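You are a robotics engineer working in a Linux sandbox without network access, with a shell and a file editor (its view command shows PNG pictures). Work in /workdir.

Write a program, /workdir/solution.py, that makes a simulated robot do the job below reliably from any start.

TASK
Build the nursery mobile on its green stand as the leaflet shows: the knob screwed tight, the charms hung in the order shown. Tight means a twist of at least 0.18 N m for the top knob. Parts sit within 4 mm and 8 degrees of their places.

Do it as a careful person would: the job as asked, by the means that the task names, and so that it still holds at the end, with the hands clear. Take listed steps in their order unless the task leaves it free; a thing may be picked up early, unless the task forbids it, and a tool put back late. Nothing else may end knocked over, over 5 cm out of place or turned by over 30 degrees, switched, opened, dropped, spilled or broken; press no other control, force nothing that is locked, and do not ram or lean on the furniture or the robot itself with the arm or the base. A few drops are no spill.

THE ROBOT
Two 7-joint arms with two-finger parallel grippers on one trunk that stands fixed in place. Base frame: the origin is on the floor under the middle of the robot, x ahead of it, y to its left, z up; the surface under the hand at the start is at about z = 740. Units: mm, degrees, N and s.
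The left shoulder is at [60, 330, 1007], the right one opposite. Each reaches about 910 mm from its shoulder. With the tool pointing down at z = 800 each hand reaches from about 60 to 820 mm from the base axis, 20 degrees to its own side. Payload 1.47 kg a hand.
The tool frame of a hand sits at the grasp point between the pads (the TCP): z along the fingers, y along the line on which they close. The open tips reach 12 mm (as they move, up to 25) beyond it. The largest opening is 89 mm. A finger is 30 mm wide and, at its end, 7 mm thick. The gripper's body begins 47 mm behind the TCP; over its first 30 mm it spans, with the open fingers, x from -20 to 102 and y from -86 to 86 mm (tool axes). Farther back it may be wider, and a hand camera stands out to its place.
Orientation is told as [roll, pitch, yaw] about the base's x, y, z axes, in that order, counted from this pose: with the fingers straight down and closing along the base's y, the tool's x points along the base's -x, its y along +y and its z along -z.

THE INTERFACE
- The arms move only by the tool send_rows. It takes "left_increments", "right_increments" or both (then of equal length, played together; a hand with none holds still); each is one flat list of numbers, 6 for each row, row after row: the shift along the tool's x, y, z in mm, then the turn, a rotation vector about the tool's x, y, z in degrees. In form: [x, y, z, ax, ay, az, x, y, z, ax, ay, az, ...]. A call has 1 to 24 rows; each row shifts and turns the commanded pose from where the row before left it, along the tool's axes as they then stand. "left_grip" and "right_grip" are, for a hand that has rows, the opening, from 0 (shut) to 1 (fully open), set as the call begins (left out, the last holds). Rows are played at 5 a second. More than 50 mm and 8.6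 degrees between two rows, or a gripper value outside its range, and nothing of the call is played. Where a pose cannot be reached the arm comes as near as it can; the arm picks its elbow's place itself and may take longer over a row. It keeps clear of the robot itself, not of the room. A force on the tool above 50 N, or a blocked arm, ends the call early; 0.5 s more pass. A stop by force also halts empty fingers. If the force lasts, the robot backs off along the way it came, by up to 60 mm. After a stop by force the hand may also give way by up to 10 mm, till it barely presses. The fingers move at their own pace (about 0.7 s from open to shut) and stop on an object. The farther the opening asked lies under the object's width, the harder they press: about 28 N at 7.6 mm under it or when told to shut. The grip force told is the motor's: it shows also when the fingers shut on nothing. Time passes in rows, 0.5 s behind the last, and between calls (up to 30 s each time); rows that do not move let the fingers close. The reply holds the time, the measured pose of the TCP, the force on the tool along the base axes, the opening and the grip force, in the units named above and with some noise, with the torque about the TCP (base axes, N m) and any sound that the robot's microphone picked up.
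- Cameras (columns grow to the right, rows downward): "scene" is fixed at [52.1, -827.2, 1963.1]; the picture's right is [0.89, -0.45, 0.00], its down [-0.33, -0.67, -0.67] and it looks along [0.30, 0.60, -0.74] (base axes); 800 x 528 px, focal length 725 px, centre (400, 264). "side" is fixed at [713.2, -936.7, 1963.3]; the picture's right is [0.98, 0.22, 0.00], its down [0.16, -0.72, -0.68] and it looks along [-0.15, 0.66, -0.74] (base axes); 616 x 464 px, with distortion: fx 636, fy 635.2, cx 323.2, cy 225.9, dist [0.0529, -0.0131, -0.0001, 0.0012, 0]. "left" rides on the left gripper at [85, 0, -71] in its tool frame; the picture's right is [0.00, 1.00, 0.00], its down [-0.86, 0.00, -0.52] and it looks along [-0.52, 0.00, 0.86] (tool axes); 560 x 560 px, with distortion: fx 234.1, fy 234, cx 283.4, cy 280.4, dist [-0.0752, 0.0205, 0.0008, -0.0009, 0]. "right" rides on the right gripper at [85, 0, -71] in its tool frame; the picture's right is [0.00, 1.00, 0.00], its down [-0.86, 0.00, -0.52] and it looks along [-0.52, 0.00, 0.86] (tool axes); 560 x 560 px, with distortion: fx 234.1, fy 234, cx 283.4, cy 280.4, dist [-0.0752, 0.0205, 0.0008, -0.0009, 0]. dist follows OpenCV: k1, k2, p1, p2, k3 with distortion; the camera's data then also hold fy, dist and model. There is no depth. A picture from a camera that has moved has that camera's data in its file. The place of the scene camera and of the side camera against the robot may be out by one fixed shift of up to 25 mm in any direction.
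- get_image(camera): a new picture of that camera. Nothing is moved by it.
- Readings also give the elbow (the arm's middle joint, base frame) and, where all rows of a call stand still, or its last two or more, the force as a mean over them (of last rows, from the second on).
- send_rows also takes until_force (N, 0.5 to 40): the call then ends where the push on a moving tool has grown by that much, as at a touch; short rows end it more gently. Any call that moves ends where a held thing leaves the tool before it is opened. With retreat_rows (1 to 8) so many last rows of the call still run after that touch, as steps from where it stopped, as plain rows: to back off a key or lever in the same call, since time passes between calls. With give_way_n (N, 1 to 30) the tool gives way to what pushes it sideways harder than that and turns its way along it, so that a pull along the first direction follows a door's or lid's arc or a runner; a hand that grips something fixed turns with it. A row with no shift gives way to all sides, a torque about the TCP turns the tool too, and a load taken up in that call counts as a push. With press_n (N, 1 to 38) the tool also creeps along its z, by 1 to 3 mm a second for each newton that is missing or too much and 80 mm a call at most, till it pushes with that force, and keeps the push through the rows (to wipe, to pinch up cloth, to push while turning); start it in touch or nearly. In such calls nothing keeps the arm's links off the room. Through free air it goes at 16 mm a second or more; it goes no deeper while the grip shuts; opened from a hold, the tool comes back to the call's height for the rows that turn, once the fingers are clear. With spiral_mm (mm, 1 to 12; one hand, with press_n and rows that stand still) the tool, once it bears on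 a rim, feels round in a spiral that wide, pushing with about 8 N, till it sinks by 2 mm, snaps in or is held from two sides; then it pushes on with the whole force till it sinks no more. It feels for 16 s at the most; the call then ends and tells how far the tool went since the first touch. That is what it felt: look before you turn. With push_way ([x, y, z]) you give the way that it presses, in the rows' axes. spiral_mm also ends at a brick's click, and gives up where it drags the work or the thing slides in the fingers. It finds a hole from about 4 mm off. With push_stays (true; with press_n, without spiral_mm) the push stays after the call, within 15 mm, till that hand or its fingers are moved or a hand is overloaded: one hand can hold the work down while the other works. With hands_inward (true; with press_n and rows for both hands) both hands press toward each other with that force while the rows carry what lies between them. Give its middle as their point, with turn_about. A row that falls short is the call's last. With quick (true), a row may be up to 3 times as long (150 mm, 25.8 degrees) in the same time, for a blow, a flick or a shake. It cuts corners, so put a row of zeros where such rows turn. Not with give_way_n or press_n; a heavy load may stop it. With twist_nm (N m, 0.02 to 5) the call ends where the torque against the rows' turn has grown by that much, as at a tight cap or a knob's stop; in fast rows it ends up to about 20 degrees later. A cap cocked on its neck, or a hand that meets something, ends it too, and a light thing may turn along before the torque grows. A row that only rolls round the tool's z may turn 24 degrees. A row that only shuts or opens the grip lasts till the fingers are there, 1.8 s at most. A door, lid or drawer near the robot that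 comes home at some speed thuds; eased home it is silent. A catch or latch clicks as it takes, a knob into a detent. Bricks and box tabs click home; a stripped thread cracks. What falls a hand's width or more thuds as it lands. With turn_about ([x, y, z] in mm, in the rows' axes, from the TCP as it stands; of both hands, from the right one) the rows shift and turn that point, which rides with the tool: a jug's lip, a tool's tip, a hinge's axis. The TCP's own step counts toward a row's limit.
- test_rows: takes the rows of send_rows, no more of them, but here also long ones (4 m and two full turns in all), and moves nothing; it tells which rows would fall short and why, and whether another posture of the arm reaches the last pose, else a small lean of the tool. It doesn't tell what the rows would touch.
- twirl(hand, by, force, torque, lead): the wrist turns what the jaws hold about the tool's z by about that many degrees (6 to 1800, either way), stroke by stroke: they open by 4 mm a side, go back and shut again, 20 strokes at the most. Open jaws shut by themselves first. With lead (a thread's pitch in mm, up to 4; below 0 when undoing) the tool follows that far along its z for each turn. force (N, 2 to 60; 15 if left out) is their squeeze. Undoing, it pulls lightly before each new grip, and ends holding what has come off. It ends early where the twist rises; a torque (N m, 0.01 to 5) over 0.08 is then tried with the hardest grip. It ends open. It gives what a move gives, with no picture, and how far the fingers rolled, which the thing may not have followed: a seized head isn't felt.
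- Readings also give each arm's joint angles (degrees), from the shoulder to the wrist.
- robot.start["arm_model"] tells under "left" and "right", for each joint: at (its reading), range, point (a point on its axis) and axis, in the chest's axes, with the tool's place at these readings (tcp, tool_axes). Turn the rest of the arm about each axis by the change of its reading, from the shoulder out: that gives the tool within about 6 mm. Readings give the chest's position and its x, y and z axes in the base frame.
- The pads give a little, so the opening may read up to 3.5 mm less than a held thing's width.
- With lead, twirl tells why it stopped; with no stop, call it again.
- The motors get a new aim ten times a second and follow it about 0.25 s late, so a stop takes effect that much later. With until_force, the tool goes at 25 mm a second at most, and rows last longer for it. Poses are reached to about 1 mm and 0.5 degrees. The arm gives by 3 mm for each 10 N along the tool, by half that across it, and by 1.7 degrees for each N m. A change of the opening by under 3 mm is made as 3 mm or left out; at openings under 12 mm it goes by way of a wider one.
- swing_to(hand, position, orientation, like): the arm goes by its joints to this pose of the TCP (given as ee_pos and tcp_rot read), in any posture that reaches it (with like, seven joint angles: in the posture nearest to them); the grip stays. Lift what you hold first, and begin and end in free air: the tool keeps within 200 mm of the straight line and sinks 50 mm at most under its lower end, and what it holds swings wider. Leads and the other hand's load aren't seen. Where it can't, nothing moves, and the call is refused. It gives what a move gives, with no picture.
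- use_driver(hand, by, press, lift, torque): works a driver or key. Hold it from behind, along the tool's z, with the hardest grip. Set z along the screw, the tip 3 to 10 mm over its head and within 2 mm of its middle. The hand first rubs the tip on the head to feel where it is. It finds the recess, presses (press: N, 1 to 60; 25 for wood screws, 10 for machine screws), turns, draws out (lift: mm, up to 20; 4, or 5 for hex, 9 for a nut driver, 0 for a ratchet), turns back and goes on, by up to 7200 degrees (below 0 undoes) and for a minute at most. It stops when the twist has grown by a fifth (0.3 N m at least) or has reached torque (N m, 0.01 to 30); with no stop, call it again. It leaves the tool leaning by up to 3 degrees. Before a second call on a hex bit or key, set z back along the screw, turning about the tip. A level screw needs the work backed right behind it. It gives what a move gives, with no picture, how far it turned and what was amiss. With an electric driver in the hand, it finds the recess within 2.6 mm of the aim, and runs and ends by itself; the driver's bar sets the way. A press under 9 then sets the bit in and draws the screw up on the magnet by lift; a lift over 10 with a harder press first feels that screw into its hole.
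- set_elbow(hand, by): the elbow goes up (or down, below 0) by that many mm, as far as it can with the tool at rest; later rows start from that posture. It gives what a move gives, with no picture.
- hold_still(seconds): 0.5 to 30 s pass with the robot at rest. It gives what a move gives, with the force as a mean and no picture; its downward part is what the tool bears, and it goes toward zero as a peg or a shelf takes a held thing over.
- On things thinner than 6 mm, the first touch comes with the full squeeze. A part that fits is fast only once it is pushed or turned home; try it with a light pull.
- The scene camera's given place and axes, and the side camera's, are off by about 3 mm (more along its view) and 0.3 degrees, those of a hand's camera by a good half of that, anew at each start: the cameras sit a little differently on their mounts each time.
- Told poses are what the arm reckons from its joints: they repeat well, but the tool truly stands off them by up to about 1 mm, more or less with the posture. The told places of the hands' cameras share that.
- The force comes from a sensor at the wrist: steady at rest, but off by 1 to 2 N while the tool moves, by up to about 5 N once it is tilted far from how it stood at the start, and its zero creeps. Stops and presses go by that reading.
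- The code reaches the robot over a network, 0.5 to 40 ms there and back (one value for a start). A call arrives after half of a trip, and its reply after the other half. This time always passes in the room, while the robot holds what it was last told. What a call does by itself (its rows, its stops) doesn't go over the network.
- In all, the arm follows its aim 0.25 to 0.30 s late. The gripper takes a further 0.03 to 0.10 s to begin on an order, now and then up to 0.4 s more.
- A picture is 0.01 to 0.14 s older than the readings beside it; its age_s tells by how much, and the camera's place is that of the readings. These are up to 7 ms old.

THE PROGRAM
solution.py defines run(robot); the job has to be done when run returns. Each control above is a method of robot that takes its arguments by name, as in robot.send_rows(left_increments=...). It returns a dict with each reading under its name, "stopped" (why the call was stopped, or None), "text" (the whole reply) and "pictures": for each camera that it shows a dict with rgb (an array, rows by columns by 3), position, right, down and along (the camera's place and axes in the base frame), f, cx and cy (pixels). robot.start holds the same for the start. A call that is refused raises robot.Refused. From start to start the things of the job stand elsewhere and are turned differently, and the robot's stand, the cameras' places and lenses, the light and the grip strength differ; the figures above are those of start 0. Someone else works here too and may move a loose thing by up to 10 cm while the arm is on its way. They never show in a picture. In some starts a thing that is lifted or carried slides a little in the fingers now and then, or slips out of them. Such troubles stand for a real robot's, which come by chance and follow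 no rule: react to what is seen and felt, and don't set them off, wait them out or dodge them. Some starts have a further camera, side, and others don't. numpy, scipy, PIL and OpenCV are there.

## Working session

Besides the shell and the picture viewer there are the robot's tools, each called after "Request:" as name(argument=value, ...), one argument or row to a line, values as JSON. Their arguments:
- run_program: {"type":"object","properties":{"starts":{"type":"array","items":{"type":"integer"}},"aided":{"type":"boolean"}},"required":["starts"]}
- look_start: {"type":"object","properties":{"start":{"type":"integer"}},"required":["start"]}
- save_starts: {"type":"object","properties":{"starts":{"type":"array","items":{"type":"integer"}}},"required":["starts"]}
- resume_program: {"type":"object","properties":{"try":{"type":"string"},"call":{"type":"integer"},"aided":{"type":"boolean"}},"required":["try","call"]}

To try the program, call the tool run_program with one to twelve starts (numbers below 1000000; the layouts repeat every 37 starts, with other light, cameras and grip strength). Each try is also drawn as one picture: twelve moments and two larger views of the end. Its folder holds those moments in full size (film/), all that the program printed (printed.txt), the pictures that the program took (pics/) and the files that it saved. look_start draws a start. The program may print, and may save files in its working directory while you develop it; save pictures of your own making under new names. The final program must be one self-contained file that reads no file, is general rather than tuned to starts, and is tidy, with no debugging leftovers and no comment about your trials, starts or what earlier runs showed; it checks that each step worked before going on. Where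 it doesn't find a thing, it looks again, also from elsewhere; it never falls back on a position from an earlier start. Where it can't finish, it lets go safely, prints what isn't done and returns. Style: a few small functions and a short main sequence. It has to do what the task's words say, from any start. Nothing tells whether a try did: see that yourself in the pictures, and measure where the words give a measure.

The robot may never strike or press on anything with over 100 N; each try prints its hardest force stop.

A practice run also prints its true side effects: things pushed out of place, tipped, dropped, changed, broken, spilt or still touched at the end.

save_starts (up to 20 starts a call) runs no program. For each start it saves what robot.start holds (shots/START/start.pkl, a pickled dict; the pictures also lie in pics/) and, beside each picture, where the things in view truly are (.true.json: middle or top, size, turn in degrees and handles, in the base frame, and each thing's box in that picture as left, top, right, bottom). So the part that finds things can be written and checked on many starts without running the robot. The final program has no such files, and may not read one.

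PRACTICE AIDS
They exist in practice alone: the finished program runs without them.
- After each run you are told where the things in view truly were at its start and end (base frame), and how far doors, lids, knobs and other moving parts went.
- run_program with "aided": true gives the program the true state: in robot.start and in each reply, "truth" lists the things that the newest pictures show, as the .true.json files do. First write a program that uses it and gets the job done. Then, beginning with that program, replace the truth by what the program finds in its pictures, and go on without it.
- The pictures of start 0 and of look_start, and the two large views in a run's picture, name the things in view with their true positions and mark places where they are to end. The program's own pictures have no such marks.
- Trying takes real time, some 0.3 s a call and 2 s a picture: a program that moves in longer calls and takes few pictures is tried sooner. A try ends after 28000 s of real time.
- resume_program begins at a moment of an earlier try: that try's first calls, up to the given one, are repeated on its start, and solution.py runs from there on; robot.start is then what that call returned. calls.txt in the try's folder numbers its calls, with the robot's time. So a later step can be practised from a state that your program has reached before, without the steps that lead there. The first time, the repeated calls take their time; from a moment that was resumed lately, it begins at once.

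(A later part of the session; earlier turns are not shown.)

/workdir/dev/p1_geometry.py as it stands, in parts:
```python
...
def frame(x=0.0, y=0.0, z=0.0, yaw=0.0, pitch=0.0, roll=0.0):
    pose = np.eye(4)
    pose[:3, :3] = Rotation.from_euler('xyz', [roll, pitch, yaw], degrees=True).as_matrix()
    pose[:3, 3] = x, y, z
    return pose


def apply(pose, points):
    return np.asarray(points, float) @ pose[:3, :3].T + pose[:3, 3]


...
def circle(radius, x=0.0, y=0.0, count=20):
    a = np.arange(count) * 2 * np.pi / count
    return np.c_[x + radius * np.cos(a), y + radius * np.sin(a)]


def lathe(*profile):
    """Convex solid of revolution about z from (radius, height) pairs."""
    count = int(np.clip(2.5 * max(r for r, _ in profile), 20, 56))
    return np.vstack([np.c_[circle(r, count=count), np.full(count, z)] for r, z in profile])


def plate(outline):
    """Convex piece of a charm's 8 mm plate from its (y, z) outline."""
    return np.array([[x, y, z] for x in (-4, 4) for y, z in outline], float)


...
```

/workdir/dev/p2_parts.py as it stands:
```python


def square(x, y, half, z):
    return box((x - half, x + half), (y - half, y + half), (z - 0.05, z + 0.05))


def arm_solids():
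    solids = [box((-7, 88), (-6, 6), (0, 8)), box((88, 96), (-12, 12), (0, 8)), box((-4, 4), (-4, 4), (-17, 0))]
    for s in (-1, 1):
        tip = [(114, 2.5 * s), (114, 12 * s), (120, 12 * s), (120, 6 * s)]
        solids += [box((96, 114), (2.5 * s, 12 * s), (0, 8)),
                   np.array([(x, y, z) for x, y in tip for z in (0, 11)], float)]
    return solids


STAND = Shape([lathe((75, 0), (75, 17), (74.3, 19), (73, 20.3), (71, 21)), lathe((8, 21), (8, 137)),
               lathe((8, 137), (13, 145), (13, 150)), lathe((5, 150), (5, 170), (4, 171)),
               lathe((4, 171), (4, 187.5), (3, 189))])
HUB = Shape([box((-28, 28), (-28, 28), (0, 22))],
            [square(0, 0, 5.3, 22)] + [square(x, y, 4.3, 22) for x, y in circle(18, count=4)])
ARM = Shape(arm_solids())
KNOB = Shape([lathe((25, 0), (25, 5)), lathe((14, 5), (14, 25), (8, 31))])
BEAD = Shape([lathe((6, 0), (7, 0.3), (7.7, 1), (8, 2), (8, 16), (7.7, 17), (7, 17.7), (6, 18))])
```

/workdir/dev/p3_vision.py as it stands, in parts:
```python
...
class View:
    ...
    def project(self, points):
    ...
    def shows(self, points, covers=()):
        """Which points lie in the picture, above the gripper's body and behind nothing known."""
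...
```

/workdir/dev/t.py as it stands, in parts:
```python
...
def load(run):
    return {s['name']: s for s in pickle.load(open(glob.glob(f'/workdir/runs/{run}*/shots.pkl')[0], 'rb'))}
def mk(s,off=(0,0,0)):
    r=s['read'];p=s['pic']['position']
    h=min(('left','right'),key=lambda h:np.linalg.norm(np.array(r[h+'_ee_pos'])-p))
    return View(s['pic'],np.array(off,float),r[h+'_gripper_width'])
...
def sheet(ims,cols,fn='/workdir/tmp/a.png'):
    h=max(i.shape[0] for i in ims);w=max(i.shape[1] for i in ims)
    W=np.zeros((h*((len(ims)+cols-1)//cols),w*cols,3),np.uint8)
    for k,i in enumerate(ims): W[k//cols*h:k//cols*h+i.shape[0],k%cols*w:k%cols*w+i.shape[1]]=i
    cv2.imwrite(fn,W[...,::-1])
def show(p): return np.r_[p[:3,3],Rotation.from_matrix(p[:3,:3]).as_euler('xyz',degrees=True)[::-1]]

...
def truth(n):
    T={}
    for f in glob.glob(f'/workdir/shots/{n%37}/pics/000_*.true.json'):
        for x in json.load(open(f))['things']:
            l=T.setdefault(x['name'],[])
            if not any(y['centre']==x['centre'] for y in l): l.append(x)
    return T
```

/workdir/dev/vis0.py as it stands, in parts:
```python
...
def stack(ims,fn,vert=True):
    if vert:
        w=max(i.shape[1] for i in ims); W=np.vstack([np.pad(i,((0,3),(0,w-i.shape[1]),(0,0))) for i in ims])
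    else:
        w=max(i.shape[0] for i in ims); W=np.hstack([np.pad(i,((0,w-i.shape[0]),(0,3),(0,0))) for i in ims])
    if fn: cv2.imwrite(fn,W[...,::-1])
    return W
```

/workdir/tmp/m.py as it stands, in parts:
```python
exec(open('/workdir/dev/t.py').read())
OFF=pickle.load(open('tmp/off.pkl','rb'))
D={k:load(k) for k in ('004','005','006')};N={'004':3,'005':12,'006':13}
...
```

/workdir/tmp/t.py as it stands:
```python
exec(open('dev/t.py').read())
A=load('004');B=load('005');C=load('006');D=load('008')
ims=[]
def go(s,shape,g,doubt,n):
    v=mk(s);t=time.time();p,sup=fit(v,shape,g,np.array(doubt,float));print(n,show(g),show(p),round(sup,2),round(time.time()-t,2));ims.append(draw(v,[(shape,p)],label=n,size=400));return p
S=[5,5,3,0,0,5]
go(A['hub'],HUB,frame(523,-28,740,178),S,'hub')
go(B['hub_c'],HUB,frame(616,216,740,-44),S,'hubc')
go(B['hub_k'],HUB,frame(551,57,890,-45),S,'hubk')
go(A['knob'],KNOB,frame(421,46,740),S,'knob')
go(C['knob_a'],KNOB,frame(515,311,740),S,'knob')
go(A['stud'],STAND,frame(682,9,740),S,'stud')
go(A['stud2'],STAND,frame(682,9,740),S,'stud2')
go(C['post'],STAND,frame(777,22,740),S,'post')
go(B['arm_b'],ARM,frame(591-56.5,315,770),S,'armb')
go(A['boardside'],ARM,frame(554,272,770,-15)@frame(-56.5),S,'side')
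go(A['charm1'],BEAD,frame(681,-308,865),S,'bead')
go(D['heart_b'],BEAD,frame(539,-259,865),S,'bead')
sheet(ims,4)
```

```bash
cd /workdir; python - <<'E'
s=open('dev/p2_parts.py').read()
s=s.replace("lathe((75, 0), (75, 17), (74.3, 19), (73, 20.3), (71, 21)), lathe((8, 21), (8, 137))","lathe((75, 0), (75, 20), (74.3, 22), (73, 23.3), (71, 24)), lathe((8, 24), (8, 137))")
s=s.replace("lathe((25, 0), (25, 5)), lathe((14, 5), (14, 25), (8, 31))","lathe((25, 0), (25, 7)), lathe((14, 7), (14, 25), (8, 31))")
open('dev/p2_parts.py','w').write(s)
E
cat > tmp/ch.py <<'E'
exec(open('/workdir/dev/t.py').read())
OFF=pickle.load(open('tmp/off.pkl','rb'));D=load('004');T=truth(3);ims=[]
k=4
for c in ('heart','moon','cloud','star'):
    t=T[c+' charm'][0]; best=None
    g=frame(*t['centre'][:2],865,t['yaw']+90)
    for nm in ('charm1','charm2','charm3','charm4'):
        v=mk(D[nm],OFF[3][1]); e=apply(inv(g),v.eye[:3,3]); pl=apply(g,[[0,0,-60]])
        if not v.shows(pl)[0]: continue
        sc=-e[0]/np.linalg.norm(e-[0,0,-60])**2
        if best is None or sc>best[0]: best=(sc,v,nm,e)
    _,v,nm,e=best
    p,sup=fit(v,BEAD,g,[3,3,0,0,0,0]); print(c,nm,e,sup,show(inv(g)@p))
    U,V=np.meshgrid(np.arange(40,-40,-1/k),np.arange(25,-105,-1/k))
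    uv=v.project(apply(p,np.stack([U*0-4,U,V],-1))).astype(np.float32)
    im=cv2.remap((v.rgb*255).astype(np.uint8),uv,None,cv2.INTER_CUBIC)
    for a in range(-40,41,10):
        for b in range(-100,21,10): cv2.circle(im,((40-a)*k,(25-b)*k),1,(0,0,0),-1)
    for b in range(-100,21,20): cv2.putText(im,str(b),(2,(25-b)*k),0,0.35,(255,0,0),1)
    if 'PLATES' in globals():
        for s in PLATES[c]:
            q=s[s[:,0]<0][:,1:]; q=q[ConvexHull(q).vertices]
            cv2.polylines(im,[(np.c_[40-q[:,0],25-q[:,1]]*k).round().astype(np.int32)],True,(255,0,0),1)
    ims.append(im)
sheet(ims,4)
E
python tmp/ch.py
```

```text
heart charm1 [-154.72   -0.53   60.75] 1.0 [-0.64  0.52 -0.   -0.   -0.    0.  ]
moon charm1 [-155.42  130.7    60.75] 0.9047619047619048 [-1.55 -0.45 -0.    0.    0.    0.  ]
cloud charm1 [-154.29  -67.26   60.75] 1.0 [-0.12  0.17 -0.   -0.    0.    0.  ]
star charm1 [-154.64   65.33   60.75] 1.0 [-0.43  0.11  0.    0.   -0.    0.  ]
```

View /workdir/tmp/a.png

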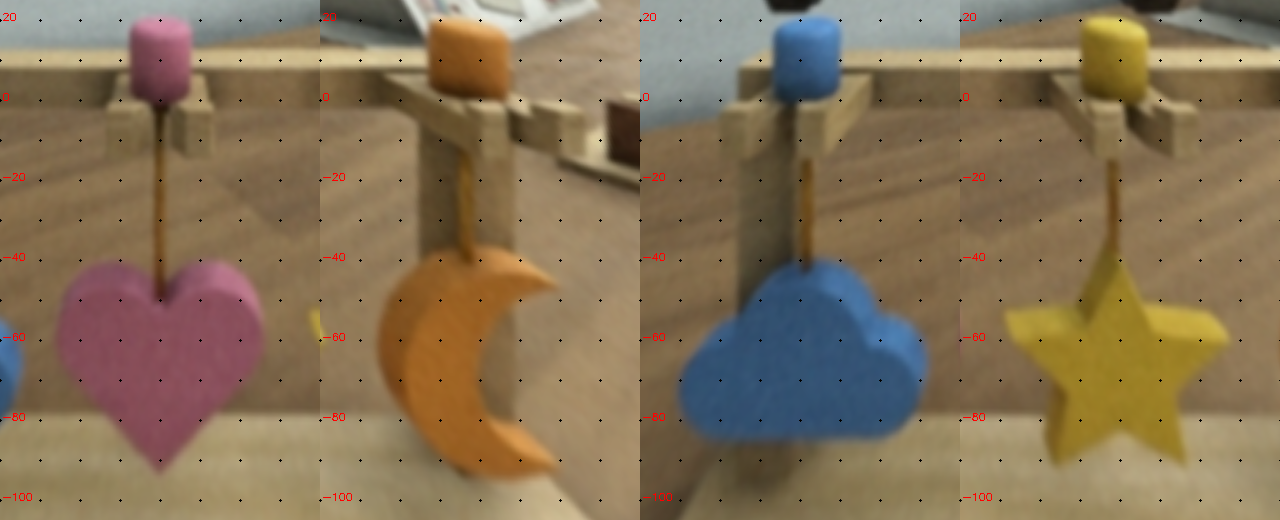

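```bash
cd /workdir; cat > tmp/pl.py <<'E'
exec(open('/workdir/dev/t.py').read())
def star_pieces():
    outer, inner = circle(29, count=10)[:, ::-1], circle(14.5, count=10)[:, ::-1]
    return [np.array([(0, 0), inner[k - 1], outer[k], inner[k + 1]]) + (0, -67) for k in range(0, 10, 2)]
def moon_pieces():
    t = np.linspace(-1, 1, 11)
    outer = 25 * np.c_[np.cos(2.12 * t), np.sin(2.12 * t)] + (-6, -69)
    inner = 21.5 * np.c_[np.cos(1.46 * t), np.sin(1.46 * t)] + (-21.5, -69)
    return [np.r_[outer[k:k + 2], inner[k:k + 2]] for k in range(10)]
P={'heart':[np.r_[circle(14,s*12,-60),[(0,-93)]] for s in(-1,1)],'moon':moon_pieces(),'star':star_pieces(),
 'cloud':[circle(16,0,-61),np.r_[circle(12,18,-72),circle(12,-14,-72)],circle(13,-17,-70)]}
PLATES={k:[plate(p) for p in v] for k,v in P.items()}
exec(open('/workdir/tmp/ch.py').read().split('\n',1)[1])
E
python tmp/pl.py >/dev/null
```

```text
(no output)
```

View /workdir/tmp/a.png

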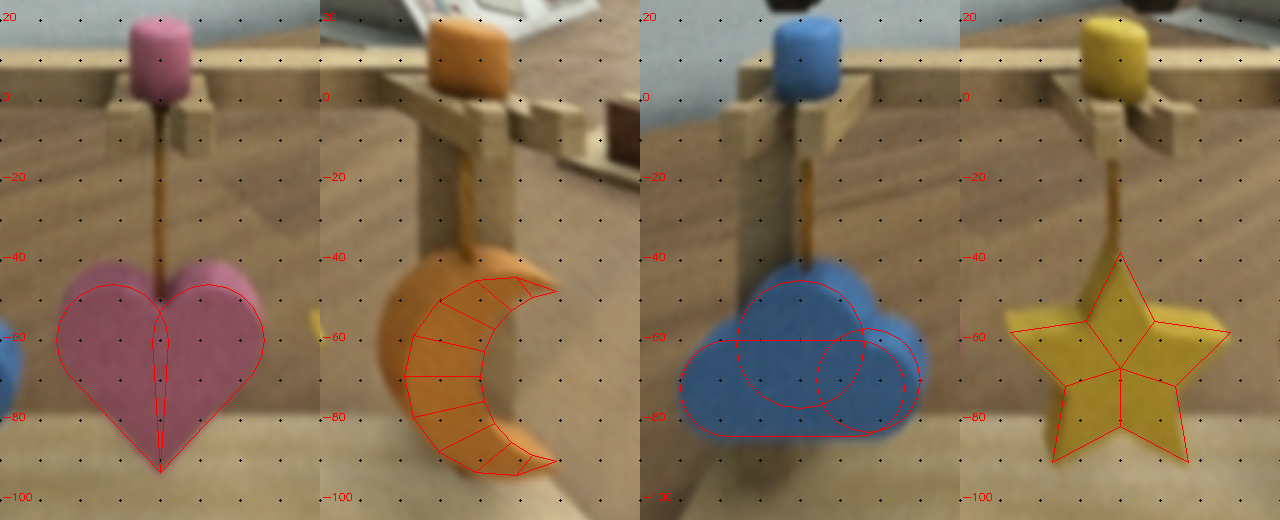

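```bash
cd /workdir; cat > tmp/ch.py <<'E'
exec(open('/workdir/dev/t.py').read())
OFF=pickle.load(open('tmp/off.pkl','rb'));D=load('008');T=truth(13);ims=[]
k=6
for nm,c,z in (('heart_b','heart',0),('star_b','star',0),('star_a','star',0)):
    t=T[c+' charm'][0]; g=frame(*t['centre'][:2],865,t['yaw']+90)
    v=mk(D[nm],OFF[13][1]); p,sup=fit(v,BEAD,g,[3,3,0,0,0,0]); print(apply(inv(p),v.eye[:3,3]),sup)
    U,V=np.meshgrid(np.arange(85,-25,-1/k),np.arange(40,-35,-1/k))
    uv=v.project(apply(p,np.stack([V,U,U*0+z],-1))).astype(np.float32)
    im=cv2.remap((v.rgb*255).astype(np.uint8),uv,None,cv2.INTER_CUBIC)
    for a in range(-20,86,5):
        for b in range(-35,41,5): cv2.circle(im,((85-a)*k,(40-b)*k),1+(a%66==0 and b==0),(255,0,0),-1)
    for b in range(-30,41,10): cv2.putText(im,str(b),(2,(40-b)*k),0,0.35,(255,0,0),1)
    ims.append(im)
D=load('004')
v=mk(D['leaf5'],OFF[3][0]); P=frame(833,347,873,-2)
U,V=np.meshgrid(np.arange(-50,-200,-150/660),np.arange(-35,-137,-150/660))
ims.append(cv2.remap(D['leaf5']['pic']['rgb'],v.project(apply(P,np.stack([V*0.589-2,U,V*0.808],-1))).astype(np.float32),None,cv2.INTER_CUBIC))
sheet(ims,2)
E
python tmp/ch.py
```

```text
[ 58.78   0.13 149.92] 1.0
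[ 58.86  -0.83 150.02] 1.0
[ 57.25   0.2  245.22] 0.75
```

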